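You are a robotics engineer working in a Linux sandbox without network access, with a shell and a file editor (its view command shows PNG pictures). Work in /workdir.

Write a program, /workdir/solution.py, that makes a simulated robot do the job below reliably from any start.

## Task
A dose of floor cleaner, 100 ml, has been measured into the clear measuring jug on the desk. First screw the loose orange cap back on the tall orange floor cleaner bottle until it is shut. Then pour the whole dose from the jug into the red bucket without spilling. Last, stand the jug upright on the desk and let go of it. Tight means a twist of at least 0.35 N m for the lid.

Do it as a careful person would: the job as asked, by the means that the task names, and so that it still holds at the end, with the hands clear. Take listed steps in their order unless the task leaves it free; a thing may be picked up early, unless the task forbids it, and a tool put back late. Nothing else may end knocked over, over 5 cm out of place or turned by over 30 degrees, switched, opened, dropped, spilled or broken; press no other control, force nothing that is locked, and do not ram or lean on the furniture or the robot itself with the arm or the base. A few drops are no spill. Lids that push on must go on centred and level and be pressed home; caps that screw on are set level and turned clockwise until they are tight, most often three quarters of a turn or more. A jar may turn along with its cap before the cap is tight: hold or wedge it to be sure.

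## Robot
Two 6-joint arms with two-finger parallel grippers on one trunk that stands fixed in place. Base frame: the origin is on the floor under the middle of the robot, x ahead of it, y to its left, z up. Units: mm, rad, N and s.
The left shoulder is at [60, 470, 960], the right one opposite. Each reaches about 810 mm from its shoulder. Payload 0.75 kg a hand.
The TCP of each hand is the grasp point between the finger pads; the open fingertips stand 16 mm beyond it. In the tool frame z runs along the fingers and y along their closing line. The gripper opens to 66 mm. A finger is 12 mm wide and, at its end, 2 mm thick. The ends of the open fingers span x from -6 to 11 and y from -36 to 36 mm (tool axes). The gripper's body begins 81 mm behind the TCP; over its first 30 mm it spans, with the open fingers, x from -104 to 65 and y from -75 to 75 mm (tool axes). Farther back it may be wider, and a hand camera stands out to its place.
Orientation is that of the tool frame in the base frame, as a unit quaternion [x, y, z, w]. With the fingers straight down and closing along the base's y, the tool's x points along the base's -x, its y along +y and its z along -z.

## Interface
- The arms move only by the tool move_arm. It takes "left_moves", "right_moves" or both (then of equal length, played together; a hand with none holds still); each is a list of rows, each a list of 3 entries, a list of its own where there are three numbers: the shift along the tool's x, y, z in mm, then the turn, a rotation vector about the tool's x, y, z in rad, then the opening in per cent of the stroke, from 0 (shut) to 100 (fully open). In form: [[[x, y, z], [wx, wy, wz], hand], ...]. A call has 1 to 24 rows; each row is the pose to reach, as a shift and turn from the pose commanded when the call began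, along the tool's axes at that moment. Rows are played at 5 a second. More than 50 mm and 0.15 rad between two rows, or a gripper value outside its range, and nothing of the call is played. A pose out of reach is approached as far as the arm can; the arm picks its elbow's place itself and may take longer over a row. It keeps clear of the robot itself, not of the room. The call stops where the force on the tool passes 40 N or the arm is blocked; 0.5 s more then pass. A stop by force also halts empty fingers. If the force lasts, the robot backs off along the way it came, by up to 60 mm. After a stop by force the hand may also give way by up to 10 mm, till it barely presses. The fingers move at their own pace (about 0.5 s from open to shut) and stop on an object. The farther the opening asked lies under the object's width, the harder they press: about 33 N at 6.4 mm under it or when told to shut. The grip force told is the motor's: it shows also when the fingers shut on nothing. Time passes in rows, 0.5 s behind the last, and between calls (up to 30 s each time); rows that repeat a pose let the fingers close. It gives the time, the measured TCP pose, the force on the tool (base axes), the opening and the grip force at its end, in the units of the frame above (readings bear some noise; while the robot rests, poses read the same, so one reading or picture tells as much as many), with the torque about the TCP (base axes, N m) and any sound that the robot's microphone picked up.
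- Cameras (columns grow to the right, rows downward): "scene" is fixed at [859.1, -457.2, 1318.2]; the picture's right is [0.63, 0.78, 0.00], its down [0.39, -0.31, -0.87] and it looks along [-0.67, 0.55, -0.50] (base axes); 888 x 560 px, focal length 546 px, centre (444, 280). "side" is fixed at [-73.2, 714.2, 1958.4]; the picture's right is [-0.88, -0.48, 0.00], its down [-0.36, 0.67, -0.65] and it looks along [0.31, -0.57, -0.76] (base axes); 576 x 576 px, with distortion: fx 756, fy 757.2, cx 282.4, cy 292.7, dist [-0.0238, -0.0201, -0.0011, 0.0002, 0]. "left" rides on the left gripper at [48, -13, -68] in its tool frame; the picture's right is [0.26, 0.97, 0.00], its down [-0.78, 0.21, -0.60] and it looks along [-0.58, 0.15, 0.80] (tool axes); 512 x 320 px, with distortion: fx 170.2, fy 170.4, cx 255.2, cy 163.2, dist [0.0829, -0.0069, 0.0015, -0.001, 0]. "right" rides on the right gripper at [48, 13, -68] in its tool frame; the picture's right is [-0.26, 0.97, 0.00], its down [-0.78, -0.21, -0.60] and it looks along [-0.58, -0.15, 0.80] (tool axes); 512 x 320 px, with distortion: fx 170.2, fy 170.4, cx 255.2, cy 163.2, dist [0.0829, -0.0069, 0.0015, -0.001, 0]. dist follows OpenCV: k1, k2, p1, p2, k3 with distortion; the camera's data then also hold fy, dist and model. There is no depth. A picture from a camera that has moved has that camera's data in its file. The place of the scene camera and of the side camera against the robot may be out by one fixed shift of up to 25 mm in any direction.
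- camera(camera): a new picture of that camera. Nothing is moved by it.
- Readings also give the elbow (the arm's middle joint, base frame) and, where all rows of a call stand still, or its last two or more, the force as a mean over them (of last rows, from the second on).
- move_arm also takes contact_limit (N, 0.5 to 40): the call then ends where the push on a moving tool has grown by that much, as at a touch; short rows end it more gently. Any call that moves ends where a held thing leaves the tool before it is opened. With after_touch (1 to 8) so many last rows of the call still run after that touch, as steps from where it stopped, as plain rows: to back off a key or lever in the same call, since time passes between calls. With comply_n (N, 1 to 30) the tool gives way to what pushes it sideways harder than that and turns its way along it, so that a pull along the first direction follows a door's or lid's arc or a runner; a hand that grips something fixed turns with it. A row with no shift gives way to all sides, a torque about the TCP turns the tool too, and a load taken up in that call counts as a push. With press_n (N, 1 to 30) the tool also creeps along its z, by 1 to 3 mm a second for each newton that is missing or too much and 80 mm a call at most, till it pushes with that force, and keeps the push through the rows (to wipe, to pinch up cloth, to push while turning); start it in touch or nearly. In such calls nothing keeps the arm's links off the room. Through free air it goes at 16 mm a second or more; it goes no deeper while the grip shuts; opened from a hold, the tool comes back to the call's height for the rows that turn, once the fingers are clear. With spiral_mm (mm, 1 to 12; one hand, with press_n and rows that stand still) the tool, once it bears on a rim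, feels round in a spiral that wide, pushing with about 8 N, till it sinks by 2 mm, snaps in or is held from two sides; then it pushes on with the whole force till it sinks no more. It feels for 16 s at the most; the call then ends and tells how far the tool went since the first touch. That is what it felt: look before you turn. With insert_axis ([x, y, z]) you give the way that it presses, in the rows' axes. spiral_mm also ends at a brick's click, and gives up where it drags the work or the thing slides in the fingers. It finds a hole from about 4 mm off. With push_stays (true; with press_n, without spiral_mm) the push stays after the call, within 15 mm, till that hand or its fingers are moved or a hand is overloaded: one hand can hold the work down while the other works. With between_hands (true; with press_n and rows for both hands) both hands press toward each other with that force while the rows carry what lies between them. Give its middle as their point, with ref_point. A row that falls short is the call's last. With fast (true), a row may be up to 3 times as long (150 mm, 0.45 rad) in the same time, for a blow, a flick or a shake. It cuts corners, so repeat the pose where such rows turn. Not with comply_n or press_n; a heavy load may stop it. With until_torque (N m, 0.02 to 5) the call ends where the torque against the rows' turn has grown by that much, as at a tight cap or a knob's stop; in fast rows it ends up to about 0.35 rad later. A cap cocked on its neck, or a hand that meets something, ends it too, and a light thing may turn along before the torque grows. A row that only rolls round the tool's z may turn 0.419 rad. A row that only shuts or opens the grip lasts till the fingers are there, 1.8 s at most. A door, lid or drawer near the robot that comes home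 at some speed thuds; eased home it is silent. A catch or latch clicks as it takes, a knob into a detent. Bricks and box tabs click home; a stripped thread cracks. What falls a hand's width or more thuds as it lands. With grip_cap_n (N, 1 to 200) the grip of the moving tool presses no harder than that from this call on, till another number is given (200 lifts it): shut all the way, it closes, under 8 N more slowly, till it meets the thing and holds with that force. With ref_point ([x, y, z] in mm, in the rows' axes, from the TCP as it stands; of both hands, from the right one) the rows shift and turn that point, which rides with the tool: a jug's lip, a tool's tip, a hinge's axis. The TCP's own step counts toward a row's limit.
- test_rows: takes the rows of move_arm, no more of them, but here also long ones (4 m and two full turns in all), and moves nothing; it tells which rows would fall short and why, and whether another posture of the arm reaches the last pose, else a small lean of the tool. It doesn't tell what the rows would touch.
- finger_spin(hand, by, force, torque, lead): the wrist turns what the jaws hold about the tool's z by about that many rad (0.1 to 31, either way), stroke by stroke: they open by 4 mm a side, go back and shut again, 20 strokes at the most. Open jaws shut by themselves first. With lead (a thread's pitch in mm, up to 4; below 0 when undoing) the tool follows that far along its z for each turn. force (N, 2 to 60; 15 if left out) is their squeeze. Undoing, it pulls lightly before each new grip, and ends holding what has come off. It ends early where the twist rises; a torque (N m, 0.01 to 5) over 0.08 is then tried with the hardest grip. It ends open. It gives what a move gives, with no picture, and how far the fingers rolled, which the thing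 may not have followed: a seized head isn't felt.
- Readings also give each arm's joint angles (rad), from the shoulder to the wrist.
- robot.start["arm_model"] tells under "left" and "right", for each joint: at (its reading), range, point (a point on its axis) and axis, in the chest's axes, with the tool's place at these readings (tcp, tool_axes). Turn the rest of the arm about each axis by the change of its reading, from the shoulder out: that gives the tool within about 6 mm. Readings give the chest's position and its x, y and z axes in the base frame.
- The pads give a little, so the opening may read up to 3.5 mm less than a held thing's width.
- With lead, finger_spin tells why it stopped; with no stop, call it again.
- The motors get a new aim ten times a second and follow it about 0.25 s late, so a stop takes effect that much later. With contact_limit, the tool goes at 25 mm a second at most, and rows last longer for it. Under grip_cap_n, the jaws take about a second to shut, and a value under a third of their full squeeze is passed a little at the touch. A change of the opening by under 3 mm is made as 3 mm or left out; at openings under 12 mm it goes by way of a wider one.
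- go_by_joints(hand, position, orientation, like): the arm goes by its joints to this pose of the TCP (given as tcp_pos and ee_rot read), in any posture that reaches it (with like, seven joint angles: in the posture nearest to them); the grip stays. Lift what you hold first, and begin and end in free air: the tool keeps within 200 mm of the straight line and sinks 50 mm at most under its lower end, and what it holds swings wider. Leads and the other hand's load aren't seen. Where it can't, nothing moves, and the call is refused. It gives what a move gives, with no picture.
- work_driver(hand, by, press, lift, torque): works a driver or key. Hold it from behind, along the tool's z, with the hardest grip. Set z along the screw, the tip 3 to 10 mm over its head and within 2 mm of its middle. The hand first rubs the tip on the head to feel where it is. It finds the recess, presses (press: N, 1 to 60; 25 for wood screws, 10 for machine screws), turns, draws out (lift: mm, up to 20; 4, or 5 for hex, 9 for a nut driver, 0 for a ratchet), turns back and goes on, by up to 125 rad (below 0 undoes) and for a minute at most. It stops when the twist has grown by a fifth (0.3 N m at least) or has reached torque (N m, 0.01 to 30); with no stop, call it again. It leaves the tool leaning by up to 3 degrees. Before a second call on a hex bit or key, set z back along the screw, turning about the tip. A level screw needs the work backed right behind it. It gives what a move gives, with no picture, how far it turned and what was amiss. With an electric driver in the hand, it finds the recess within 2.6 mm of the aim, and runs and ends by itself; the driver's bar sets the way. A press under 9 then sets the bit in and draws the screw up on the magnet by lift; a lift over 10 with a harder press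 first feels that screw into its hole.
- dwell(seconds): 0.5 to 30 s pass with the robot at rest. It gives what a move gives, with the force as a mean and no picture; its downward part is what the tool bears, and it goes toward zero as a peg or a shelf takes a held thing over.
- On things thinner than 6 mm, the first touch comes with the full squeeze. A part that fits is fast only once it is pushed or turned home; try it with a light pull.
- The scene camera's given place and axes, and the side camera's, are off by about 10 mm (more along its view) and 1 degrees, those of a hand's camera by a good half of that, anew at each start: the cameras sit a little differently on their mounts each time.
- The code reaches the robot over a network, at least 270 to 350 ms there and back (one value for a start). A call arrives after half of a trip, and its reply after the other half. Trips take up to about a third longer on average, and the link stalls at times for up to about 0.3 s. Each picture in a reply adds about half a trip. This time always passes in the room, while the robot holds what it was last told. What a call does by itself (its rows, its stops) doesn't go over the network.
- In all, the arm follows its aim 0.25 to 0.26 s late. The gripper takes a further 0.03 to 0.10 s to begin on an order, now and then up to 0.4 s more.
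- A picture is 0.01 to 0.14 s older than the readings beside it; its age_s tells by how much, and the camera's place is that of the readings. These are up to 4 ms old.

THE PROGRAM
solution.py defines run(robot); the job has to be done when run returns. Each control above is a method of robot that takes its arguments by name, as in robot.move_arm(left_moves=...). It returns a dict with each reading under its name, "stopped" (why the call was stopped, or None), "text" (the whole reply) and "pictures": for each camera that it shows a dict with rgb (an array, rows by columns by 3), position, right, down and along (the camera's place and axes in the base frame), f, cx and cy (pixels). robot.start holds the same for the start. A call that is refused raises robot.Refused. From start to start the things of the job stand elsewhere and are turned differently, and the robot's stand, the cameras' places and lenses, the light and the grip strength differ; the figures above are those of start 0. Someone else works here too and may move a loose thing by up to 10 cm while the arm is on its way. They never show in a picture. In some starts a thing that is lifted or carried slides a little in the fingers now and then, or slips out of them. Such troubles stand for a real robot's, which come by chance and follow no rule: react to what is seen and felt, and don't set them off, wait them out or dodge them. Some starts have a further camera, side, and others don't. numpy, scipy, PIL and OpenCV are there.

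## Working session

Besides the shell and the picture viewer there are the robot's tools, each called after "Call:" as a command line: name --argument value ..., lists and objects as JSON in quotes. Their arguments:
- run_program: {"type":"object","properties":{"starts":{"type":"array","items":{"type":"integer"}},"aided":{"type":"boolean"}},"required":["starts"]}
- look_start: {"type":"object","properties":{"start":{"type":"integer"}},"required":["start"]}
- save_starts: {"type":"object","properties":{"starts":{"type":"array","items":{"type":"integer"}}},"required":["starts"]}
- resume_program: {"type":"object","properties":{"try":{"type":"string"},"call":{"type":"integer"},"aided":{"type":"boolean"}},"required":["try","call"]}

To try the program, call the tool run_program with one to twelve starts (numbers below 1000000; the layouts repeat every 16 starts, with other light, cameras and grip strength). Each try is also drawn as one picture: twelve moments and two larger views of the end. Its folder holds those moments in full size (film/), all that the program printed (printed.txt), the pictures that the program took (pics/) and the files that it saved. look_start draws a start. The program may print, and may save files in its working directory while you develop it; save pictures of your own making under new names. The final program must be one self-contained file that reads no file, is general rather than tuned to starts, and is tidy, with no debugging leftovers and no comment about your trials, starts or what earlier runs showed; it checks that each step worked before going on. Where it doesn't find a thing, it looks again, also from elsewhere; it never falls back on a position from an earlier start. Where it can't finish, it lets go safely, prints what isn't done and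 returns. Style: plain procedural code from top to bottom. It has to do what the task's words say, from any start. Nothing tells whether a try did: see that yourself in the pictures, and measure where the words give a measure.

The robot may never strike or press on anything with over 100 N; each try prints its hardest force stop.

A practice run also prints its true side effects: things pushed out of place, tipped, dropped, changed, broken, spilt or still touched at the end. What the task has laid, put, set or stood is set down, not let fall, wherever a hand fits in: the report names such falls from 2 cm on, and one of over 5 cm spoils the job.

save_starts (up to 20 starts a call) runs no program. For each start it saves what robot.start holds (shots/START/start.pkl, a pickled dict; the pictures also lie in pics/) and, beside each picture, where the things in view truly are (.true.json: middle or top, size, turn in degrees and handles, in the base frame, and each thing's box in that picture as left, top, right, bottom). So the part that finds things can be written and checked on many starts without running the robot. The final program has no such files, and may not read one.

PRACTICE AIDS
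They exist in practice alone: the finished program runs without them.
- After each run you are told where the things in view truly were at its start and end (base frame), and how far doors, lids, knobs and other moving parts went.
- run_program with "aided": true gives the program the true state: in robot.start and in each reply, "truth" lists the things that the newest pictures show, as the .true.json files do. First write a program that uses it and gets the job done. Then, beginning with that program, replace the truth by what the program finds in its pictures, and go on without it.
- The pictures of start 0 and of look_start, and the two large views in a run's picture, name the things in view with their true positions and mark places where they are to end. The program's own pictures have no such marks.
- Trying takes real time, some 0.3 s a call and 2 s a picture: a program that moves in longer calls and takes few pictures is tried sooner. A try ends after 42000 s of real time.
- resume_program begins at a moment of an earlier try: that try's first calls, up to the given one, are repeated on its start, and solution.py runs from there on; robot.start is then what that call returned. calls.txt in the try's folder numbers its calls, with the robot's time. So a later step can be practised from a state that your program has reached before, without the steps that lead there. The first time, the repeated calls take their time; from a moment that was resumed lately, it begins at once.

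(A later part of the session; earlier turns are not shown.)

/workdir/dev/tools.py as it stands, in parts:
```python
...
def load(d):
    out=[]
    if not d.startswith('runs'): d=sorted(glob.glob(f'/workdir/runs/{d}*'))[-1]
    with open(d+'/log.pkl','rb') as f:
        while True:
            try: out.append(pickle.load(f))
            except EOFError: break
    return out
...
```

Call:
run_program --starts '[7004,7005,7006,7007,7008,7009,7010,7011,7012,7013,7014,7015]'

```text
start 7004: the program ran to its end; ended at 807 s after 449 calls; force stops 51, the hardest at 43 N; side effects: none; picture: runs/050_start7004/film.png
truly, at the start (base frame, mm): cleaner bottle middle [539.0, -165.0, 854.0], turned 63.0 degrees; measuring jug middle [395.0, 40.0, 802.0], turned 180.0 degrees; bucket middle [450.0, 240.0, 862.0], turned -90.0 degrees; office desk top [450.0, 80.0, 730.0], turned -90.0 degrees; bucket handle middle [326.0, 240.0, 968.0], turned to 93.0 degrees (shut 93.0, open -93.0)
truly, at the end (base frame, mm): cleaner bottle middle [528.0, -162.0, 854.0], turned 157.0 degrees; measuring jug middle [395.0, 41.0, 802.0], turned 179.0 degrees; bucket middle [450.0, 240.0, 862.0], turned -90.0 degrees; office desk top [450.0, 80.0, 730.0], turned -90.0 degrees; bucket handle middle [326.0, 240.0, 968.0], turned to 93.0 degrees (shut 93.0, open -93.0); lid middle [528.0, -162.0, 972.0], turned -118.0 degrees
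truly, parts that move: bucket handle turns from 93 (shut) to -93 (open) degrees: 93 at the start, 93 to 93 on the way, 93 at the end; printer scan key slides from 0 (shut) to 2 (open) mm: -0 at the start, -0 to -0 on the way, -0 at the end; printer copy key slides from 0 (shut) to 2 (open) mm: -0 at the start, -0 to -0 on the way, -0 at the end; keyboard space key slides from 0 (shut) to 2 (open) mm: -0 at the start, -0 to -0 on the way, -0 at the end; keyboard z key slides from 0 (shut) to 2 (open) mm: -0 at the start, -0 to -0 on the way, -0 at the end; keyboard x key slides from 0 (shut) to 2 (open) mm: -0 at the start, -0 to -0 on the way, -0 at the end; printer power key slides from 0 (shut) to 2 (open) mm: -0 at the start, -0 to -0 on the way, -0 at the end; ink hatch turns from 0 (shut) to 95 (open) degrees: -0 at the start, -0 to -0 on the way, -0 at the end
Trouble in screwing the cap tight: the capped bottle is not where it was.
Trouble in screwing the cap tight: the fingers missed the cap.
Trouble in screwing the cap tight: the right arm was stopped on its way.
Trouble in screwing the cap tight: the right arm was stopped on its way.
Trouble in screwing the cap tight: the fingers missed the cap.
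The left arm is not clear yet: the left arm was stopped on its way.
Not done: screwing the cap tight; pouring the dose; standing the jug on the desk

start 7005: the program ran to its end; ended at 549 s after 286 calls; force stops 0; side effects: none; picture: runs/050_start7005/film.png
truly, at the start (base frame, mm): cleaner bottle middle [386.0, -197.0, 854.0], turned -141.0 degrees; measuring jug middle [295.0, -10.0, 802.0], turned 180.0 degrees; bucket middle [340.0, 200.0, 862.0], turned 5.0 degrees; office desk top [350.0, 30.0, 730.0], turned -90.0 degrees; bucket handle middle [350.0, 76.0, 968.0], turned to 93.0 degrees (shut 93.0, open -93.0); printer scan key middle [557.0, -112.0, 922.0], slid to -0.0 (shut 0.0, open 2.0); printer copy key middle [557.0, -76.0, 922.0], slid to -0.0 (shut 0.0, open 2.0); printer power key middle [557.0, -40.0, 922.0], slid to -0.0 (shut 0.0, open 2.0)
truly, at the end (base frame, mm): cleaner bottle middle [391.0, -192.0, 854.0], turned 146.0 degrees; measuring jug middle [317.0, -26.0, 802.0], turned 166.0 degrees; bucket middle [383.0, 161.0, 862.0], turned -1.0 degrees; office desk top [350.0, 30.0, 730.0], turned -90.0 degrees; lid middle [391.0, -192.0, 970.0], turned 78.0 degrees
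truly, parts that move: bucket handle turns from 93 (shut) to -93 (open) degrees: 93 at the start, 93 to 93 on the way, 93 at the end; printer scan key slides from 0 (shut) to 2 (open) mm: -0 at the start, -0 to -0 on the way, -0 at the end; printer copy key slides from 0 (shut) to 2 (open) mm: -0 at the start, -0 to -0 on the way, -0 at the end; printer power key slides from 0 (shut) to 2 (open) mm: -0 at the start, -0 to -0 on the way, -0 at the end; keyboard space key slides from 0 (shut) to 2 (open) mm: -0 at the start, -0 to -0 on the way, -0 at the end; keyboard z key slides from 0 (shut) to 2 (open) mm: -0 at the start, -0 to -0 on the way, -0 at the end; ink hatch turns from 0 (shut) to 95 (open) degrees: -0 at the start, -0 to -0 on the way, -0 at the end; keyboard a key slides from 0 (shut) to 2 (open) mm: -0 at the start, -0 to -0 on the way, -0 at the end
Trouble in pouring the dose: the bucket has been moved.
The cap is tight, the dose is in the bucket and the jug stands on the desk.

start 7006: the program ran to its end; ended at 521 s after 277 calls; force stops 0; side effects: none; picture: runs/050_start7006/film.png
truly, at the start (base frame, mm): cleaner bottle middle [447.0, -66.0, 854.0], turned 139.0 degrees; measuring jug middle [345.0, 90.0, 802.0], turned 180.0 degrees; bucket middle [406.0, 298.0, 862.0], turned -87.0 degrees; office desk top [400.0, 130.0, 730.0], turned -90.0 degrees; bucket handle middle [282.0, 292.0, 968.0], turned to 93.0 degrees (shut 93.0, open -93.0); keyboard mail key middle [428.0, -476.0, 746.0], slid to -0.0 (shut 0.0, open 2.0); keyboard print key middle [431.0, -424.0, 746.0], slid to -0.0 (shut 0.0, open 2.0); printer power key middle [607.0, 60.0, 922.0], slid to -0.0 (shut 0.0, open 2.0); keyboard enter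 key middle [453.0, -484.0, 746.0], slid to -0.0 (shut 0.0, open 2.0); keyboard back key middle [455.0, -456.0, 746.0], slid to -0.0 (shut 0.0, open 2.0); keyboard m key middle [457.0, -427.0, 746.0], slid to -0.0 (shut 0.0, open 2.0); keyboard save key middle [435.0, -372.0, 746.0], slid to -0.0 (shut 0.0, open 2.0); keyboard n key middle [458.0, -408.0, 746.0], slid to -0.0 (shut 0.0, open 2.0); keyboard l key middle [474.0, -462.0, 746.0], slid to -0.0 (shut 0.0, open 2.0); printer copy key middle [607.0, 24.0, 922.0], slid to -0.0 (shut 0.0, open 2.0); keyboard k key middle [475.0, -443.0, 746.0], slid to -0.0 (shut 0.0, open 2.0)
truly, at the end (base frame, mm): cleaner bottle middle [437.0, -73.0, 854.0], turned 155.0 degrees; measuring jug middle [347.0, 88.0, 802.0], turned -179.0 degrees; bucket middle [406.0, 298.0, 862.0], turned -87.0 degrees; office desk top [400.0, 130.0, 730.0], turned -90.0 degrees; bucket handle middle [282.0, 292.0, 968.0], turned to 93.0 degrees (shut 93.0, open -93.0)
truly, parts that move: bucket handle turns from 93 (shut) to -93 (open) degrees: 93 at the start, 93 to 93 on the way, 93 at the end; keyboard mail key slides from 0 (shut) to 2 (open) mm: -0 at the start, -0 to -0 on the way, -0 at the end; keyboard print key slides from 0 (shut) to 2 (open) mm: -0 at the start, -0 to -0 on the way, -0 at the end; printer power key slides from 0 (shut) to 2 (open) mm: -0 at the start, -0 to -0 on the way, -0 at the end; keyboard enter key slides from 0 (shut) to 2 (open) mm: -0 at the start, -0 to -0 on the way, -0 at the end; keyboard back key slides from 0 (shut) to 2 (open) mm: -0 at the start, -0 to -0 on the way, -0 at the end; keyboard m key slides from 0 (shut) to 2 (open) mm: -0 at the start, -0 to -0 on the way, -0 at the end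; keyboard save key slides from 0 (shut) to 2 (open) mm: -0 at the start, -0 to -0 on the way, -0 at the end
The cap is tight, the dose is in the bucket and the jug stands on the desk.

start 7007: the program ran to its end; ended at 528 s after 284 calls; force stops 0; side effects: none; picture: runs/050_start7007/film.png
truly, at the start (base frame, mm): cleaner bottle middle [413.0, -154.0, 854.0], turned 56.0 degrees; measuring jug middle [345.0, 40.0, 802.0], turned 180.0 degrees; bucket middle [400.0, 240.0, 862.0], turned -90.0 degrees; office desk top [400.0, 80.0, 730.0], turned -90.0 degrees; bucket handle middle [276.0, 240.0, 968.0], turned to 93.0 degrees (shut 93.0, open -93.0); keyboard print key middle [431.0, -474.0, 746.0], slid to -0.0 (shut 0.0, open 2.0); keyboard mail key middle [428.0, -526.0, 746.0], slid to -0.0 (shut 0.0, open 2.0); keyboard save key middle [435.0, -422.0, 746.0], slid to -0.0 (shut 0.0, open 2.0); keyboard m key middle [457.0, -477.0, 746.0], slid to -0.0 (shut 0.0, open 2.0); keyboard n key middle [458.0, -458.0, 746.0], slid to -0.0 (shut 0.0, open 2.0); keyboard back key middle [455.0, -506.0, 746.0], slid to -0.0 (shut 0.0, open 2.0); keyboard b key middle [460.0, -439.0, 746.0], slid to -0.0 (shut 0.0, open 2.0); keyboard enter key middle [453.0, -534.0, 746.0], slid to -0.0 (shut 0.0, open 2.0); keyboard v key middle [461.0, -420.0, 746.0], slid to -0.0 (shut 0.0, open 2.0); keyboard space key middle [438.0, -370.0, 746.0], slid to -0.0 (shut 0.0, open 2.0); keyboard j key middle [476.0, -474.0, 746.0], slid to -0.0 (shut 0.0, open 2.0)
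truly, at the end (base frame, mm): cleaner bottle middle [430.0, -162.0, 854.0], turned -31.0 degrees; measuring jug middle [349.0, 40.0, 802.0], turned 175.0 degrees; bucket middle [400.0, 240.0, 862.0], turned -90.0 degrees; office desk top [400.0, 80.0, 730.0], turned -90.0 degrees; bucket handle middle [276.0, 240.0, 968.0], turned to 93.0 degrees (shut 93.0, open -93.0); lid middle [430.0, -162.0, 970.0], turned -101.0 degrees
truly, parts that move: bucket handle turns from 93 (shut) to -93 (open) degrees: 93 at the start, 93 to 93 on the way, 93 at the end; keyboard print key slides from 0 (shut) to 2 (open) mm: -0 at the start, -0 to -0 on the way, -0 at the end; keyboard mail key slides from 0 (shut) to 2 (open) mm: -0 at the start, -0 to -0 on the way, -0 at the end; keyboard save key slides from 0 (shut) to 2 (open) mm: -0 at the start, -0 to -0 on the way, -0 at the end; keyboard m key slides from 0 (shut) to 2 (open) mm: -0 at the start, -0 to -0 on the way, -0 at the end; keyboard n key slides from 0 (shut) to 2 (open) mm: -0 at the start, -0 to -0 on the way, -0 at the end; keyboard back key slides from 0 (shut) to 2 (open) mm: -0 at the start, -0 to -0 on the way, -0 at the end; keyboard b key slides from 0 (shut) to 2 (open) mm: -0 at the start, -0 to -0 on the way, -0 at the end
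Trouble in screwing the cap tight: the capped bottle is not where it was.
The cap is tight, the dose is in the bucket and the jug stands on the desk.

start 7008: the program ran to its end; ended at 486 s after 261 calls; force stops 0; side effects: none; picture: runs/050_start7008/film.png
truly, at the start (base frame, mm): cleaner bottle middle [425.0, -145.0, 854.0], turned -51.0 degrees; measuring jug middle [345.0, -10.0, 802.0], turned 180.0 degrees; bucket middle [421.0, 210.0, 862.0], turned 99.0 degrees; office desk top [400.0, 30.0, 730.0], turned -90.0 degrees; bucket handle middle [544.0, 228.0, 968.0], turned to 93.0 degrees (shut 93.0, open -93.0)
truly, at the end (base frame, mm): cleaner bottle middle [422.0, -143.0, 854.0], turned -22.0 degrees; measuring jug middle [354.0, -11.0, 802.0], turned 171.0 degrees; bucket middle [421.0, 210.0, 862.0], turned 99.0 degrees; office desk top [400.0, 30.0, 730.0], turned -90.0 degrees; lid middle [422.0, -143.0, 970.0], turned -81.0 degrees; bucket handle middle [544.0, 228.0, 968.0], turned to 93.0 degrees (shut 93.0, open -93.0)
truly, parts that move: bucket handle turns from 93 (shut) to -93 (open) degrees: 93 at the start, 93 to 93 on the way, 93 at the end; printer scan key slides from 0 (shut) to 2 (open) mm: -0 at the start, -0 to -0 on the way, -0 at the end; keyboard space key slides from 0 (shut) to 2 (open) mm: -0 at the start, -0 to -0 on the way, -0 at the end; printer copy key slides from 0 (shut) to 2 (open) mm: -0 at the start, -0 to -0 on the way, -0 at the end; printer power key slides from 0 (shut) to 2 (open) mm: -0 at the start, -0 to -0 on the way, -0 at the end; ink hatch turns from 0 (shut) to 95 (open) degrees: -0 at the start, -0 to -0 on the way, -0 at the end; printer output flap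 turns from 0 (shut) to 90 (open) degrees: 0 at the start, 0 to 0 on the way, 0 at the end; keyboard z key slides from 0 (shut) to 2 (open) mm: -0 at the start, -0 to -0 on the way, -0 at the end
The cap is tight, the dose is in the bucket and the jug stands on the desk.

start 7009: the program ran to its end; ended at 592 s after 293 calls; force stops 0; side effects: jug tipped; spilled 59 ml or g; jug is still touched; jug was dropped, not set down; something was spilt; picture: runs/050_start7009/film.png
truly, at the start (base frame, mm): cleaner bottle middle [357.0, -79.0, 854.0], turned 162.0 degrees; measuring jug middle [345.0, 40.0, 802.0], turned 180.0 degrees; bucket middle [414.0, 252.0, 862.0], turned -179.0 degrees; office desk top [400.0, 80.0, 730.0], turned -90.0 degrees; bucket handle middle [411.0, 376.0, 968.0], turned to 93.0 degrees (shut 93.0, open -93.0); keyboard print key middle [431.0, -474.0, 746.0], slid to -0.0 (shut 0.0, open 2.0); keyboard mail key middle [428.0, -526.0, 746.0], slid to -0.0 (shut 0.0, open 2.0); keyboard save key middle [435.0, -422.0, 746.0], slid to -0.0 (shut 0.0, open 2.0); keyboard m key middle [457.0, -477.0, 746.0], slid to -0.0 (shut 0.0, open 2.0); keyboard n key middle [458.0, -458.0, 746.0], slid to -0.0 (shut 0.0, open 2.0); keyboard back key middle [455.0, -506.0, 746.0], slid to -0.0 (shut 0.0, open 2.0); keyboard b key middle [460.0, -439.0, 746.0], slid to -0.0 (shut 0.0, open 2.0); keyboard enter key middle [453.0, -534.0, 746.0], slid to -0.0 (shut 0.0, open 2.0); keyboard v key middle [461.0, -420.0, 746.0], slid to -0.0 (shut 0.0, open 2.0); keyboard space key middle [438.0, -370.0, 746.0], slid to -0.0 (shut 0.0, open 2.0); keyboard c key middle [462.0, -401.0, 746.0], slid to -0.0 (shut 0.0, open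 2.0)
truly, at the end (base frame, mm): cleaner bottle middle [357.0, -80.0, 854.0], turned 162.0 degrees; measuring jug middle [259.0, 24.0, 779.0], turned -177.0 degrees; bucket middle [414.0, 252.0, 862.0], turned -179.0 degrees; office desk top [400.0, 80.0, 730.0], turned -90.0 degrees; bucket handle middle [411.0, 376.0, 968.0], turned to 93.0 degrees (shut 93.0, open -93.0); lid middle [357.0, -80.0, 970.0], turned -99.0 degrees
truly, parts that move: bucket handle turns from 93 (shut) to -93 (open) degrees: 93 at the start, 93 to 93 on the way, 93 at the end; keyboard print key slides from 0 (shut) to 2 (open) mm: -0 at the start, -0 to -0 on the way, -0 at the end; keyboard mail key slides from 0 (shut) to 2 (open) mm: -0 at the start, -0 to -0 on the way, -0 at the end; keyboard save key slides from 0 (shut) to 2 (open) mm: -0 at the start, -0 to -0 on the way, -0 at the end; keyboard m key slides from 0 (shut) to 2 (open) mm: -0 at the start, -0 to -0 on the way, -0 at the end; keyboard n key slides from 0 (shut) to 2 (open) mm: -0 at the start, -0 to -0 on the way, -0 at the end; keyboard back key slides from 0 (shut) to 2 (open) mm: -0 at the start, -0 to -0 on the way, -0 at the end; keyboard b key slides from 0 (shut) to 2 (open) mm: -0 at the start, -0 to -0 on the way, -0 at the end
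Trouble in screwing the cap tight: the capped bottle is not where it was.
Trouble in pouring the dose: the jug slipped out of the fingers.
Trouble in pouring the dose: the jug cannot be found.
Trouble in pouring the dose: the jug cannot be found.
Trouble in pouring the dose: the jug cannot be found.
Trouble in pouring the dose: the jug cannot be found.
Not done: pouring the dose; standing the jug on the desk

start 7010: the program ran to its end; ended at 529 s after 288 calls; force stops 1, the hardest at 40 N; side effects: none; picture: runs/050_start7010/film.png
truly, at the start (base frame, mm): cleaner bottle middle [465.0, -48.0, 854.0], turned 180.0 degrees; measuring jug middle [429.0, 66.0, 802.0], turned 4.0 degrees; bucket middle [450.0, 290.0, 862.0], turned -90.0 degrees; office desk top [450.0, 130.0, 730.0], turned -90.0 degrees; bucket handle middle [326.0, 290.0, 968.0], turned to 93.0 degrees (shut 93.0, open -93.0); keyboard mail key middle [478.0, -476.0, 746.0], slid to -0.0 (shut 0.0, open 2.0)
truly, at the end (base frame, mm): cleaner bottle middle [471.0, -84.0, 854.0], turned 167.0 degrees; measuring jug middle [436.0, 67.0, 802.0], turned -1.0 degrees; bucket middle [450.0, 290.0, 862.0], turned -90.0 degrees; office desk top [450.0, 130.0, 730.0], turned -90.0 degrees; bucket handle middle [326.0, 290.0, 968.0], turned to 93.0 degrees (shut 93.0, open -93.0)
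truly, parts that move: bucket handle turns from 93 (shut) to -93 (open) degrees: 93 at the start, 93 to 93 on the way, 93 at the end; keyboard mail key slides from 0 (shut) to 2 (open) mm: -0 at the start, -0 to -0 on the way, -0 at the end; printer scan key slides from 0 (shut) to 2 (open) mm: -0 at the start, -0 to -0 on the way, -0 at the end; printer copy key slides from 0 (shut) to 2 (open) mm: -0 at the start, -0 to -0 on the way, -0 at the end; keyboard space key slides from 0 (shut) to 2 (open) mm: -0 at the start, -0 to -0 on the way, -0 at the end; keyboard z key slides from 0 (shut) to 2 (open) mm: -0 at the start, -0 to -0 on the way, -0 at the end; printer power key slides from 0 (shut) to 2 (open) mm: -0 at the start, -0 to -0 on the way, -0 at the end; keyboard x key slides from 0 (shut) to 2 (open) mm: -0 at the start, -0 to -0 on the way, -0 at the end
The cap is tight, the dose is in the bucket and the jug stands on the desk.

start 7011: the program ran to its end; ended at 423 s after 222 calls; force stops 0; side effects: none; picture: runs/050_start7011/film.png
truly, at the start (base frame, mm): cleaner bottle middle [430.0, -118.0, 854.0], turned 137.0 degrees; measuring jug middle [386.0, 38.0, 802.0], turned -176.0 degrees; bucket middle [412.0, 258.0, 862.0], turned -88.0 degrees; office desk top [400.0, 80.0, 730.0], turned -90.0 degrees; bucket handle middle [288.0, 254.0, 968.0], turned to 93.0 degrees (shut 93.0, open -93.0); keyboard print key middle [431.0, -474.0, 746.0], slid to -0.0 (shut 0.0, open 2.0); keyboard mail key middle [428.0, -526.0, 746.0], slid to -0.0 (shut 0.0, open 2.0); keyboard save key middle [435.0, -422.0, 746.0], slid to -0.0 (shut 0.0, open 2.0); keyboard m key middle [457.0, -477.0, 746.0], slid to -0.0 (shut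 0.0, open 2.0); keyboard n key middle [458.0, -458.0, 746.0], slid to -0.0 (shut 0.0, open 2.0); keyboard back key middle [455.0, -506.0, 746.0], slid to -0.0 (shut 0.0, open 2.0); keyboard b key middle [460.0, -439.0, 746.0], slid to -0.0 (shut 0.0, open 2.0); keyboard enter key middle [453.0, -534.0, 746.0], slid to -0.0 (shut 0.0, open 2.0); keyboard v key middle [461.0, -420.0, 746.0], slid to -0.0 (shut 0.0, open 2.0); keyboard space key middle [438.0, -370.0, 746.0], slid to -0.0 (shut 0.0, open 2.0); keyboard c key middle [462.0, -401.0, 746.0], slid to -0.0 (shut 0.0, open 2.0)
truly, at the end (base frame, mm): cleaner bottle middle [427.0, -121.0, 854.0], turned 140.0 degrees; measuring jug middle [405.0, 35.0, 802.0], turned 171.0 degrees; bucket middle [412.0, 258.0, 862.0], turned -88.0 degrees; office desk top [400.0, 80.0, 730.0], turned -90.0 degrees; bucket handle middle [288.0, 254.0, 968.0], turned to 93.0 degrees (shut 93.0, open -93.0); lid middle [427.0, -121.0, 970.0], turned -43.0 degrees
truly, parts that move: bucket handle turns from 93 (shut) to -93 (open) degrees: 93 at the start, 93 to 93 on the way, 93 at the end; keyboard print key slides from 0 (shut) to 2 (open) mm: -0 at the start, -0 to -0 on the way, -0 at the end; keyboard mail key slides from 0 (shut) to 2 (open) mm: -0 at the start, -0 to -0 on the way, -0 at the end; keyboard save key slides from 0 (shut) to 2 (open) mm: -0 at the start, -0 to -0 on the way, -0 at the end; keyboard m key slides from 0 (shut) to 2 (open) mm: -0 at the start, -0 to -0 on the way, -0 at the end; keyboard n key slides from 0 (shut) to 2 (open) mm: -0 at the start, -0 to -0 on the way, -0 at the end; keyboard back key slides from 0 (shut) to 2 (open) mm: -0 at the start, -0 to -0 on the way, -0 at the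 end; keyboard b key slides from 0 (shut) to 2 (open) mm: -0 at the start, -0 to -0 on the way, -0 at the end
The cap is tight, the dose is in the bucket and the jug stands on the desk.

start 7012: the program ran to its end; ended at 484 s after 250 calls; force stops 0; side effects: none; picture: runs/050_start7012/film.png
truly, at the start (base frame, mm): cleaner bottle middle [487.0, -86.0, 854.0], turned -52.0 degrees; measuring jug middle [395.0, 90.0, 802.0], turned 180.0 degrees; bucket middle [450.0, 290.0, 862.0], turned -90.0 degrees; office desk top [450.0, 130.0, 730.0], turned -90.0 degrees; bucket handle middle [326.0, 290.0, 968.0], turned to 93.0 degrees (shut 93.0, open -93.0); keyboard mail key middle [478.0, -476.0, 746.0], slid to -0.0 (shut 0.0, open 2.0)
truly, at the end (base frame, mm): cleaner bottle middle [475.0, -115.0, 854.0], turned -46.0 degrees; measuring jug middle [398.0, 90.0, 802.0], turned 168.0 degrees; bucket middle [450.0, 290.0, 862.0], turned -90.0 degrees; office desk top [450.0, 130.0, 730.0], turned -90.0 degrees; bucket handle middle [326.0, 290.0, 968.0], turned to 93.0 degrees (shut 93.0, open -93.0); lid middle [475.0, -115.0, 970.0], turned 77.0 degrees
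truly, parts that move: bucket handle turns from 93 (shut) to -93 (open) degrees: 93 at the start, 93 to 93 on the way, 93 at the end; keyboard mail key slides from 0 (shut) to 2 (open) mm: -0 at the start, -0 to -0 on the way, -0 at the end; printer scan key slides from 0 (shut) to 2 (open) mm: -0 at the start, -0 to -0 on the way, -0 at the end; keyboard space key slides from 0 (shut) to 2 (open) mm: -0 at the start, -0 to -0 on the way, -0 at the end; printer copy key slides from 0 (shut) to 2 (open) mm: -0 at the start, -0 to -0 on the way, -0 at the end; keyboard z key slides from 0 (shut) to 2 (open) mm: -0 at the start, -0 to -0 on the way, -0 at the end; keyboard x key slides from 0 (shut) to 2 (open) mm: -0 at the start, -0 to -0 on the way, -0 at the end; keyboard a key slides from 0 (shut) to 2 (open) mm: -0 at the start, -0 to -0 on the way, -0 at the end
The cap is tight, the dose is in the bucket and the jug stands on the desk.

start 7013: the program ran to its end; ended at 453 s after 237 calls; force stops 0; side effects: none; picture: runs/050_start7013/film.png
truly, at the start (base frame, mm): cleaner bottle middle [423.0, -118.0, 854.0], turned -34.0 degrees; measuring jug middle [471.0, 32.0, 802.0], turned -7.0 degrees; bucket middle [398.0, 248.0, 862.0], turned -179.0 degrees; office desk top [400.0, 80.0, 730.0], turned -90.0 degrees; bucket handle middle [396.0, 372.0, 968.0], turned to 93.0 degrees (shut 93.0, open -93.0); keyboard print key middle [431.0, -474.0, 746.0], slid to -0.0 (shut 0.0, open 2.0); keyboard mail key middle [428.0, -526.0, 746.0], slid to -0.0 (shut 0.0, open 2.0); keyboard save key middle [435.0, -422.0, 746.0], slid to -0.0 (shut 0.0, open 2.0); keyboard m key middle [457.0, -477.0, 746.0], slid to -0.0 (shut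 0.0, open 2.0); keyboard n key middle [458.0, -458.0, 746.0], slid to -0.0 (shut 0.0, open 2.0); keyboard back key middle [455.0, -506.0, 746.0], slid to -0.0 (shut 0.0, open 2.0); keyboard b key middle [460.0, -439.0, 746.0], slid to -0.0 (shut 0.0, open 2.0); keyboard enter key middle [453.0, -534.0, 746.0], slid to -0.0 (shut 0.0, open 2.0); keyboard v key middle [461.0, -420.0, 746.0], slid to -0.0 (shut 0.0, open 2.0); keyboard space key middle [438.0, -370.0, 746.0], slid to -0.0 (shut 0.0, open 2.0); keyboard c key middle [462.0, -401.0, 746.0], slid to -0.0 (shut 0.0, open 2.0)
truly, at the end (base frame, mm): cleaner bottle middle [424.0, -120.0, 854.0], turned -36.0 degrees; measuring jug middle [478.0, 35.0, 802.0], turned -10.0 degrees; bucket middle [398.0, 248.0, 862.0], turned -179.0 degrees; office desk top [400.0, 80.0, 730.0], turned -90.0 degrees; bucket handle middle [396.0, 372.0, 968.0], turned to 93.0 degrees (shut 93.0, open -93.0); lid middle [424.0, -120.0, 970.0], turned -46.0 degrees
truly, parts that move: bucket handle turns from 93 (shut) to -93 (open) degrees: 93 at the start, 93 to 93 on the way, 93 at the end; keyboard print key slides from 0 (shut) to 2 (open) mm: -0 at the start, -0 to -0 on the way, -0 at the end; keyboard mail key slides from 0 (shut) to 2 (open) mm: -0 at the start, -0 to -0 on the way, -0 at the end; keyboard save key slides from 0 (shut) to 2 (open) mm: -0 at the start, -0 to -0 on the way, -0 at the end; keyboard m key slides from 0 (shut) to 2 (open) mm: -0 at the start, -0 to -0 on the way, -0 at the end; keyboard n key slides from 0 (shut) to 2 (open) mm: -0 at the start, -0 to -0 on the way, -0 at the end; keyboard back key slides from 0 (shut) to 2 (open) mm: -0 at the start, -0 to -0 on the way, -0 at the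 end; keyboard b key slides from 0 (shut) to 2 (open) mm: -0 at the start, -0 to -0 on the way, -0 at the end
The cap is tight, the dose is in the bucket and the jug stands on the desk.

start 7014: the program ran to its end; ended at 622 s after 339 calls; force stops 0; side effects: none; picture: runs/050_start7014/film.png
truly, at the start (base frame, mm): cleaner bottle middle [424.0, -141.0, 854.0], turned -47.0 degrees; measuring jug middle [302.0, -101.0, 802.0], turned -180.0 degrees; bucket middle [372.0, 221.0, 862.0], turned 180.0 degrees; office desk top [350.0, 30.0, 730.0], turned -90.0 degrees; bucket handle middle [373.0, 345.0, 968.0], turned to 93.0 degrees (shut 93.0, open -93.0); keyboard save key middle [385.0, -472.0, 746.0], slid to -0.0 (shut 0.0, open 2.0); keyboard print key middle [381.0, -524.0, 746.0], slid to -0.0 (shut 0.0, open 2.0); keyboard space key middle [388.0, -420.0, 746.0], slid to -0.0 (shut 0.0, open 2.0); keyboard v key middle [411.0, -470.0, 746.0], slid to -0.0 (shut 0.0, open 2.0); keyboard b key middle [410.0, -489.0, 746.0], slid to -0.0 (shut 0.0, open 2.0); keyboard c key middle [412.0, -451.0, 746.0], slid to -0.0 (shut 0.0, open 2.0); keyboard n key middle [408.0, -508.0, 746.0], slid to -0.0 (shut 0.0, open 2.0); keyboard x key middle [414.0, -432.0, 746.0], slid to -0.0 (shut 0.0, open 2.0); keyboard m key middle [407.0, -527.0, 746.0], slid to -0.0 (shut 0.0, open 2.0); keyboard z key middle [415.0, -413.0, 746.0], slid to -0.0 (shut 0.0, open 2.0); keyboard g key middle [429.0, -486.0, 746.0], slid to -0.0 (shut 0.0, open 2.0)
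truly, at the end (base frame, mm): cleaner bottle middle [424.0, -130.0, 854.0], turned -13.0 degrees; measuring jug middle [311.0, -24.0, 802.0], turned 180.0 degrees; bucket middle [372.0, 221.0, 862.0], turned 180.0 degrees; office desk top [350.0, 30.0, 730.0], turned -90.0 degrees; bucket handle middle [373.0, 345.0, 968.0], turned to 93.0 degrees (shut 93.0, open -93.0); lid middle [424.0, -130.0, 970.0], turned -98.0 degrees; keyboard save key middle [385.0, -472.0, 746.0], slid to -0.0 (shut 0.0, open 2.0); keyboard space key middle [388.0, -420.0, 746.0], slid to -0.0 (shut 0.0, open 2.0)
truly, parts that move: bucket handle turns from 93 (shut) to -93 (open) degrees: 93 at the start, 93 to 93 on the way, 93 at the end; keyboard save key slides from 0 (shut) to 2 (open) mm: -0 at the start, -0 to -0 on the way, -0 at the end; keyboard print key slides from 0 (shut) to 2 (open) mm: -0 at the start, -0 to -0 on the way, -0 at the end; keyboard space key slides from 0 (shut) to 2 (open) mm: -0 at the start, -0 to -0 on the way, -0 at the end; keyboard v key slides from 0 (shut) to 2 (open) mm: -0 at the start, -0 to -0 on the way, -0 at the end; keyboard b key slides from 0 (shut) to 2 (open) mm: -0 at the start, -0 to -0 on the way, -0 at the end; keyboard c key slides from 0 (shut) to 2 (open) mm: -0 at the start, -0 to -0 on the way, -0 at the end; keyboard n key slides from 0 (shut) to 2 (open) mm: -0 at the start, -0 to -0 on the way, -0 at the end
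The cap is tight, the dose is in the bucket and the jug stands on the desk.

start 7015: the program ran to its end; ended at 439 s after 225 calls; force stops 0; side effects: none; picture: runs/050_start7015/film.png
truly, at the start (base frame, mm): cleaner bottle middle [442.0, -78.0, 854.0], turned -29.0 degrees; measuring jug middle [379.0, 69.0, 802.0], turned 9.0 degrees; bucket middle [400.0, 290.0, 862.0], turned -90.0 degrees; office desk top [400.0, 130.0, 730.0], turned -90.0 degrees; bucket handle middle [276.0, 290.0, 968.0], turned to 93.0 degrees (shut 93.0, open -93.0); keyboard mail key middle [428.0, -476.0, 746.0], slid to -0.0 (shut 0.0, open 2.0); printer power key middle [607.0, 60.0, 922.0], slid to -0.0 (shut 0.0, open 2.0); keyboard print key middle [431.0, -424.0, 746.0], slid to -0.0 (shut 0.0, open 2.0); keyboard enter key middle [453.0, -484.0, 746.0], slid to -0.0 (shut 0.0, open 2.0); keyboard back key middle [455.0, -456.0, 746.0], slid to -0.0 (shut 0.0, open 2.0); keyboard m key middle [457.0, -427.0, 746.0], slid to -0.0 (shut 0.0, open 2.0); keyboard save key middle [435.0, -372.0, 746.0], slid to -0.0 (shut 0.0, open 2.0); keyboard n key middle [458.0, -408.0, 746.0], slid to -0.0 (shut 0.0, open 2.0); printer copy key middle [607.0, 24.0, 922.0], slid to -0.0 (shut 0.0, open 2.0); keyboard l key middle [474.0, -462.0, 746.0], slid to -0.0 (shut 0.0, open 2.0); keyboard k key middle [475.0, -443.0, 746.0], slid to -0.0 (shut 0.0, open 2.0)
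truly, at the end (base frame, mm): cleaner bottle middle [441.0, -77.0, 854.0], turned -27.0 degrees; measuring jug middle [373.0, 52.0, 802.0], turned 35.0 degrees; bucket middle [400.0, 290.0, 862.0], turned -90.0 degrees; office desk top [400.0, 130.0, 730.0], turned -90.0 degrees; bucket handle middle [276.0, 290.0, 968.0], turned to 93.0 degrees (shut 93.0, open -93.0)
truly, parts that move: bucket handle turns from 93 (shut) to -93 (open) degrees: 93 at the start, 93 to 93 on the way, 93 at the end; keyboard mail key slides from 0 (shut) to 2 (open) mm: -0 at the start, -0 to -0 on the way, -0 at the end; printer power key slides from 0 (shut) to 2 (open) mm: -0 at the start, -0 to -0 on the way, -0 at the end; keyboard print key slides from 0 (shut) to 2 (open) mm: -0 at the start, -0 to -0 on the way, -0 at the end; keyboard enter key slides from 0 (shut) to 2 (open) mm: -0 at the start, -0 to -0 on the way, -0 at the end; keyboard back key slides from 0 (shut) to 2 (open) mm: -0 at the start, -0 to -0 on the way, -0 at the end; keyboard m key slides from 0 (shut) to 2 (open) mm: -0 at the start, -0 to -0 on the way, -0 at the end; keyboard save key slides from 0 (shut) to 2 (open) mm: -0 at the start, -0 to -0 on the way, -0 at the end
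The cap is tight, the dose is in the bucket and the jug stands on the desk.
```

View /workdir/runs/050_start7004/film.png

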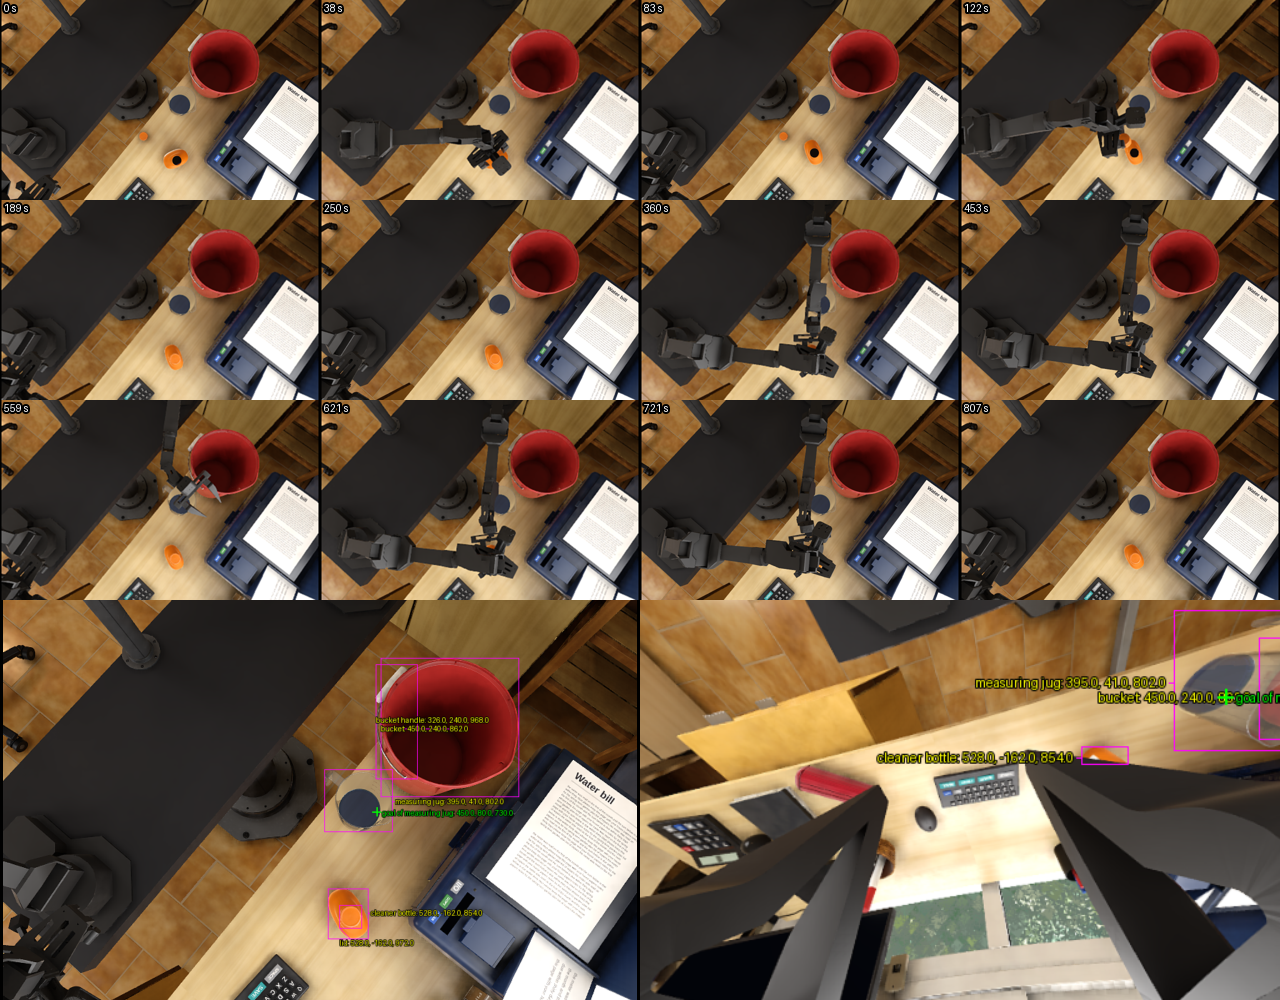

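View /workdir/runs/050_start7009/film.png

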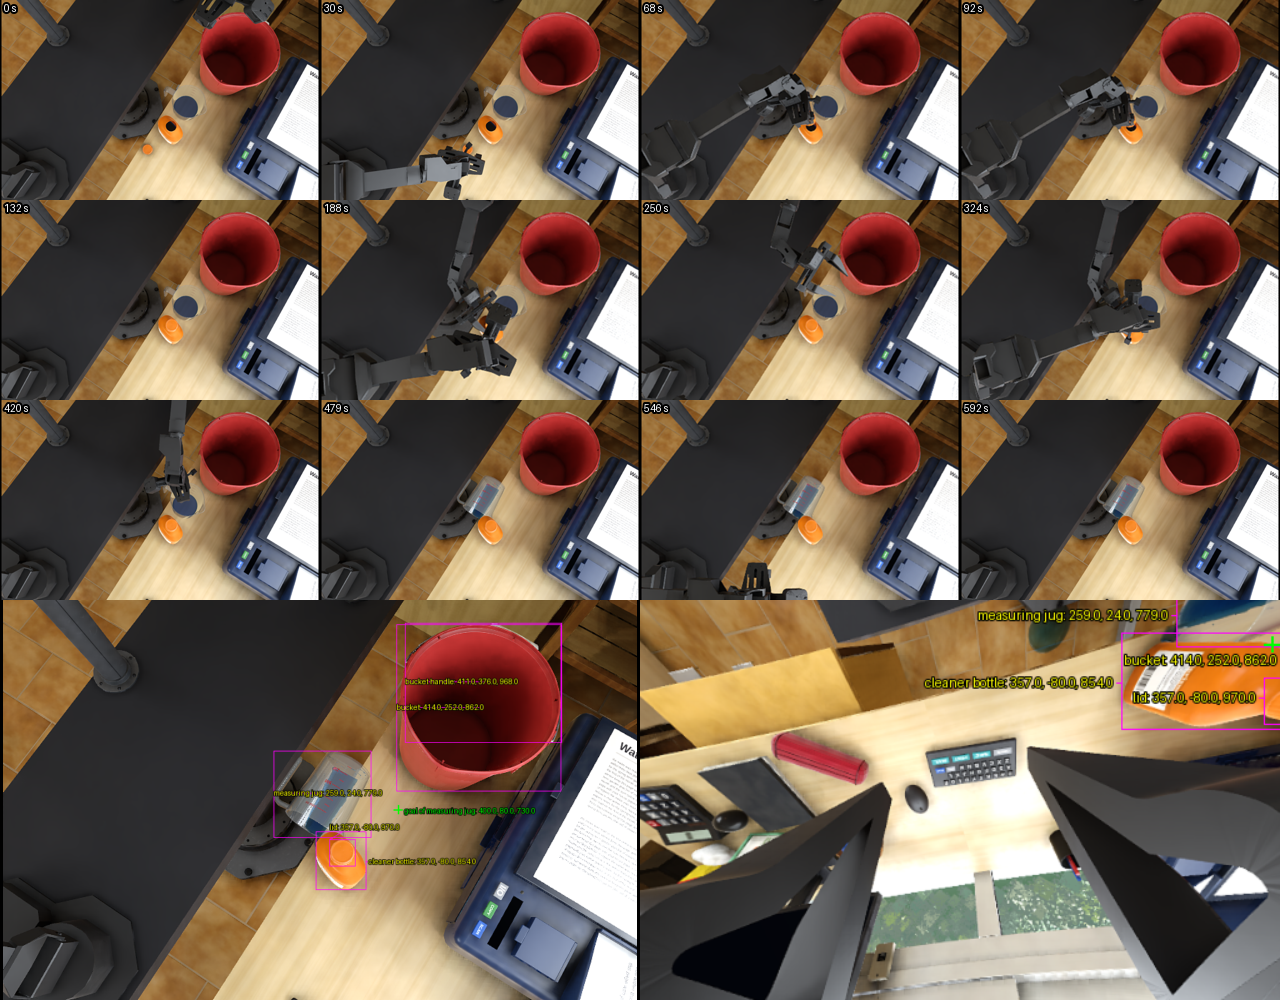

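```bash
cd /workdir; ls runs/050_start7004 runs/050_start7004/pics | head -80; sed -n 1,5p runs/050_start7004/calls.txt | cut -c1-300
```

```text
runs/050_start7004:
calls.txt
film
film.png
pics
printed.txt
solution.py

runs/050_start7004/pics:
000_left.json
000_left.png
000_right.json
000_right.png
000_scene.json
000_scene.png
000_side.json
000_side.png
003_side.json
003_side.png
004_scene.json
004_scene.png
006_right.json
006_right.png
009_right.json
009_right.png
012_scene.json
012_scene.png
013_side.json
013_side.png
014_right.json
014_right.png
020_right.json
020_right.png
061_side.json
061_side.png
062_scene.json
062_scene.png
064_right.json
064_right.png
067_right.json
067_right.png
071_scene.json
071_scene.png
072_right.json
072_right.png
076_right.json
076_right.png
087_scene.json
087_scene.png
088_side.json
088_side.png
089_right.json
089_right.png
096_right.json
096_right.png
145_side.json
145_side.png
146_scene.json
146_scene.png
148_right.json
148_right.png
150_right.json
150_right.png
154_left.json
154_left.png
156_left.json
156_left.png
161_scene.json
161_scene.png
162_side.json
162_side.png
163_left.json
163_left.png
172_side.json
172_side.png
173_scene.json
173_scene.png
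175_right.json
175_right.png
177_right.json
1 2.1 s move_arm
2 4.3 s move_arm
3 4.7 s camera
4 5.7 s camera
5 10.4 s move_arm
```

```bash
cd /workdir && cat dev/pics.py; ls runs/050_start7009/pics | grep png | tr '\n' ' '; echo; sed -n 222,250p runs/050_start7009/calls.txt | tr '\n' ';'; echo; ls runs/050_start7004/pics | grep png | tr '\n' ' '
```

```text
# pics.py RUN name... : sheet of a try's own pictures
import sys,cv2,json,numpy as np
run=sys.argv[1]; ims=[]
for n in sys.argv[2:]:
    im=cv2.imread(f'{run}/pics/{n}.png'); im=cv2.resize(im,(400,250),interpolation=cv2.INTER_AREA); cv2.putText(im,n,(3,243),0,.6,(0,255,255),2); ims.append(im)
while len(ims)%4: ims.append(ims[0]*0)
cv2.imwrite('dev/v.png',np.vstack([np.hstack(ims[i:i+4]) for i in range(0,len(ims),4)]))
000_left.png 000_right.png 000_scene.png 000_side.png 005_side.png 006_scene.png 009_right.png 011_right.png 016_scene.png 017_right.png 022_right.png 035_scene.png 036_right.png 039_right.png 094_side.png 095_scene.png 097_right.png 100_right.png 104_left.png 106_left.png 110_scene.png 111_left.png 115_left.png 126_scene.png 127_side.png 128_right.png 139_side.png 140_scene.png 142_right.png 144_right.png 148_left.png 150_left.png 154_scene.png 155_left.png 161_left.png 168_scene.png 169_side.png 170_right.png 175_right.png 216_side.png 217_scene.png 219_right.png 221_right.png 225_left.png 227_left.png 230_scene.png 231_left.png 234_left.png 241_left.png 243_scene.png 244_left.png 252_side.png 253_scene.png 255_right.png 257_right.png 259_right.png 261_right.png 263_right.png 266_right.png 268_right.png 272_side.png 273_scene.png 275_right.png 277_right.png 279_right.png 281_right.png 283_right.png 285_right.png 288_right.png 292_side.png 293_scene.png 295_right.png 297_right.png 299_right.png 301_right.png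 303_right.png 305_right.png 308_right.png 312_side.png 313_scene.png 315_right.png 317_right.png 319_right.png 321_right.png 323_right.png 325_right.png 327_right.png 
222 449.6 s move_arm;223 450.0 s camera;224 454.0 s move_arm;225 454.4 s camera;226 459.1 s move_arm;227 459.5 s camera;228 463.0 s move_arm;229 463.4 s camera;230 466.2 s move_arm;231 466.5 s camera;232 470.3 s move_arm;233 470.6 s camera;234 474.5 s move_arm;235 476.2 s move_arm;236 477.9 s move_arm;237 478.2 s camera;238 479.2 s camera;239 484.7 s move_arm;240 485.0 s camera;241 487.6 s move_arm;242 487.9 s camera;243 491.9 s move_arm;244 492.3 s camera;245 497.1 s move_arm;246 497.4 s camera;247 501.2 s move_arm;248 501.6 s camera;249 504.4 s move_arm;250 504.7 s camera;
000_left.png 000_right.png 000_scene.png 000_side.png 003_side.png 004_scene.png 006_right.png 009_right.png 012_scene.png 013_side.png 014_right.png 020_right.png 061_side.png 062_scene.png 064_right.png 067_right.png 071_scene.png 072_right.png 076_right.png 087_scene.png 088_side.png 089_right.png 096_right.png 145_side.png 146_scene.png 148_right.png 150_right.png 154_left.png 156_left.png 161_scene.png 162_side.png 163_left.png 172_side.png 173_scene.png 175_right.png 177_right.png 181_left.png 183_left.png 188_scene.png 189_side.png 190_left.png 194_left.png 203_scene.png 204_side.png 205_right.png 212_right.png 256_side.png 257_scene.png 259_right.png 261_right.png 264_left.png 267_left.png 270_scene.png 271_side.png 272_left.png 277_left.png 288_scene.png 289_side.png 290_right.png 297_right.png 337_side.png 338_scene.png 340_right.png 342_right.png 345_left.png 347_left.png 351_scene.png 352_side.png 353_left.png 356_left.png 368_scene.png 369_side.png 370_right.png 375_right.png 410_side.png 411_scene.png 413_right.png 415_right.png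 418_left.png 420_left.png 423_scene.png 424_side.png 425_left.png 430_left.png 441_scene.png 442_side.png 443_right.png 447_right.png 
```

```bash
cd /workdir && python3 dev/pics.py runs/050_start7009 230_scene 231_left 234_left 241_left 243_scene 244_left 252_side 253_scene; sed -n 198,216p runs/050_start7009/calls.txt | tr '\n' ';'; for n in 241 244; do python3 -c "
import json;d=json.load(open('runs/050_start7009/pics/${n}_left.json'));print({k:d[k] for k in d if k in ('position','along','t','age_s')})"; done
```

```text
198 405.2 s move_arm;199 406.4 s move_arm;200 406.8 s camera;201 408.7 s move_arm;202 410.0 s move_arm;203 411.3 s move_arm;204 412.6 s move_arm;205 414.2 s move_arm;206 416.1 s move_arm;207 416.4 s camera;208 419.8 s move_arm;209 420.1 s camera;210 420.7 s camera;211 425.1 s move_arm;212 426.7 s move_arm;213 428.6 s move_arm;214 430.3 s move_arm;215 436.0 s move_arm;216 438.1 s move_arm;{'position': [324.5, 110.1, 915.9], 'along': [-0.095, -0.4701, -0.8775], 'age_s': 0.096}
{'position': [319.6, 110.3, 941.8], 'along': [-0.1097, -0.4449, -0.8888], 'age_s': 0.103}
```

View /workdir/dev/v.png

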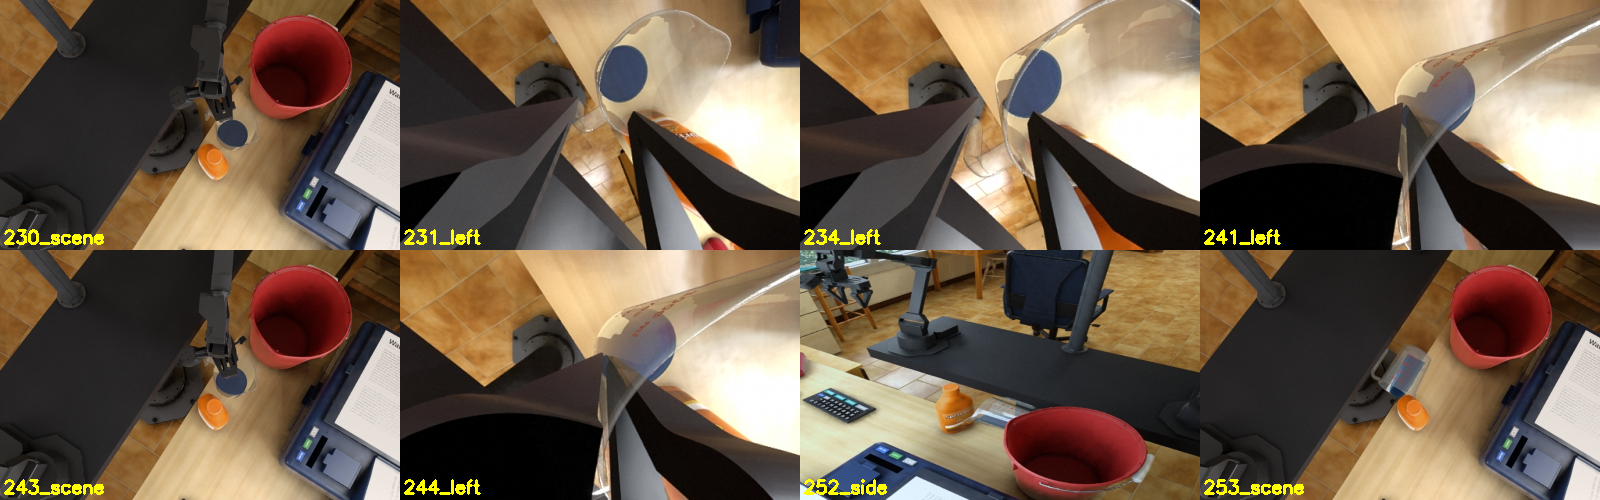

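```bash
cd /workdir && python3 dev/pics.py runs/050_start7004 004_scene 062_scene 087_scene 146_scene 161_scene 163_left 173_scene 190_left 194_left 205_right 212_right 257_scene
```

```text
(no output)
```

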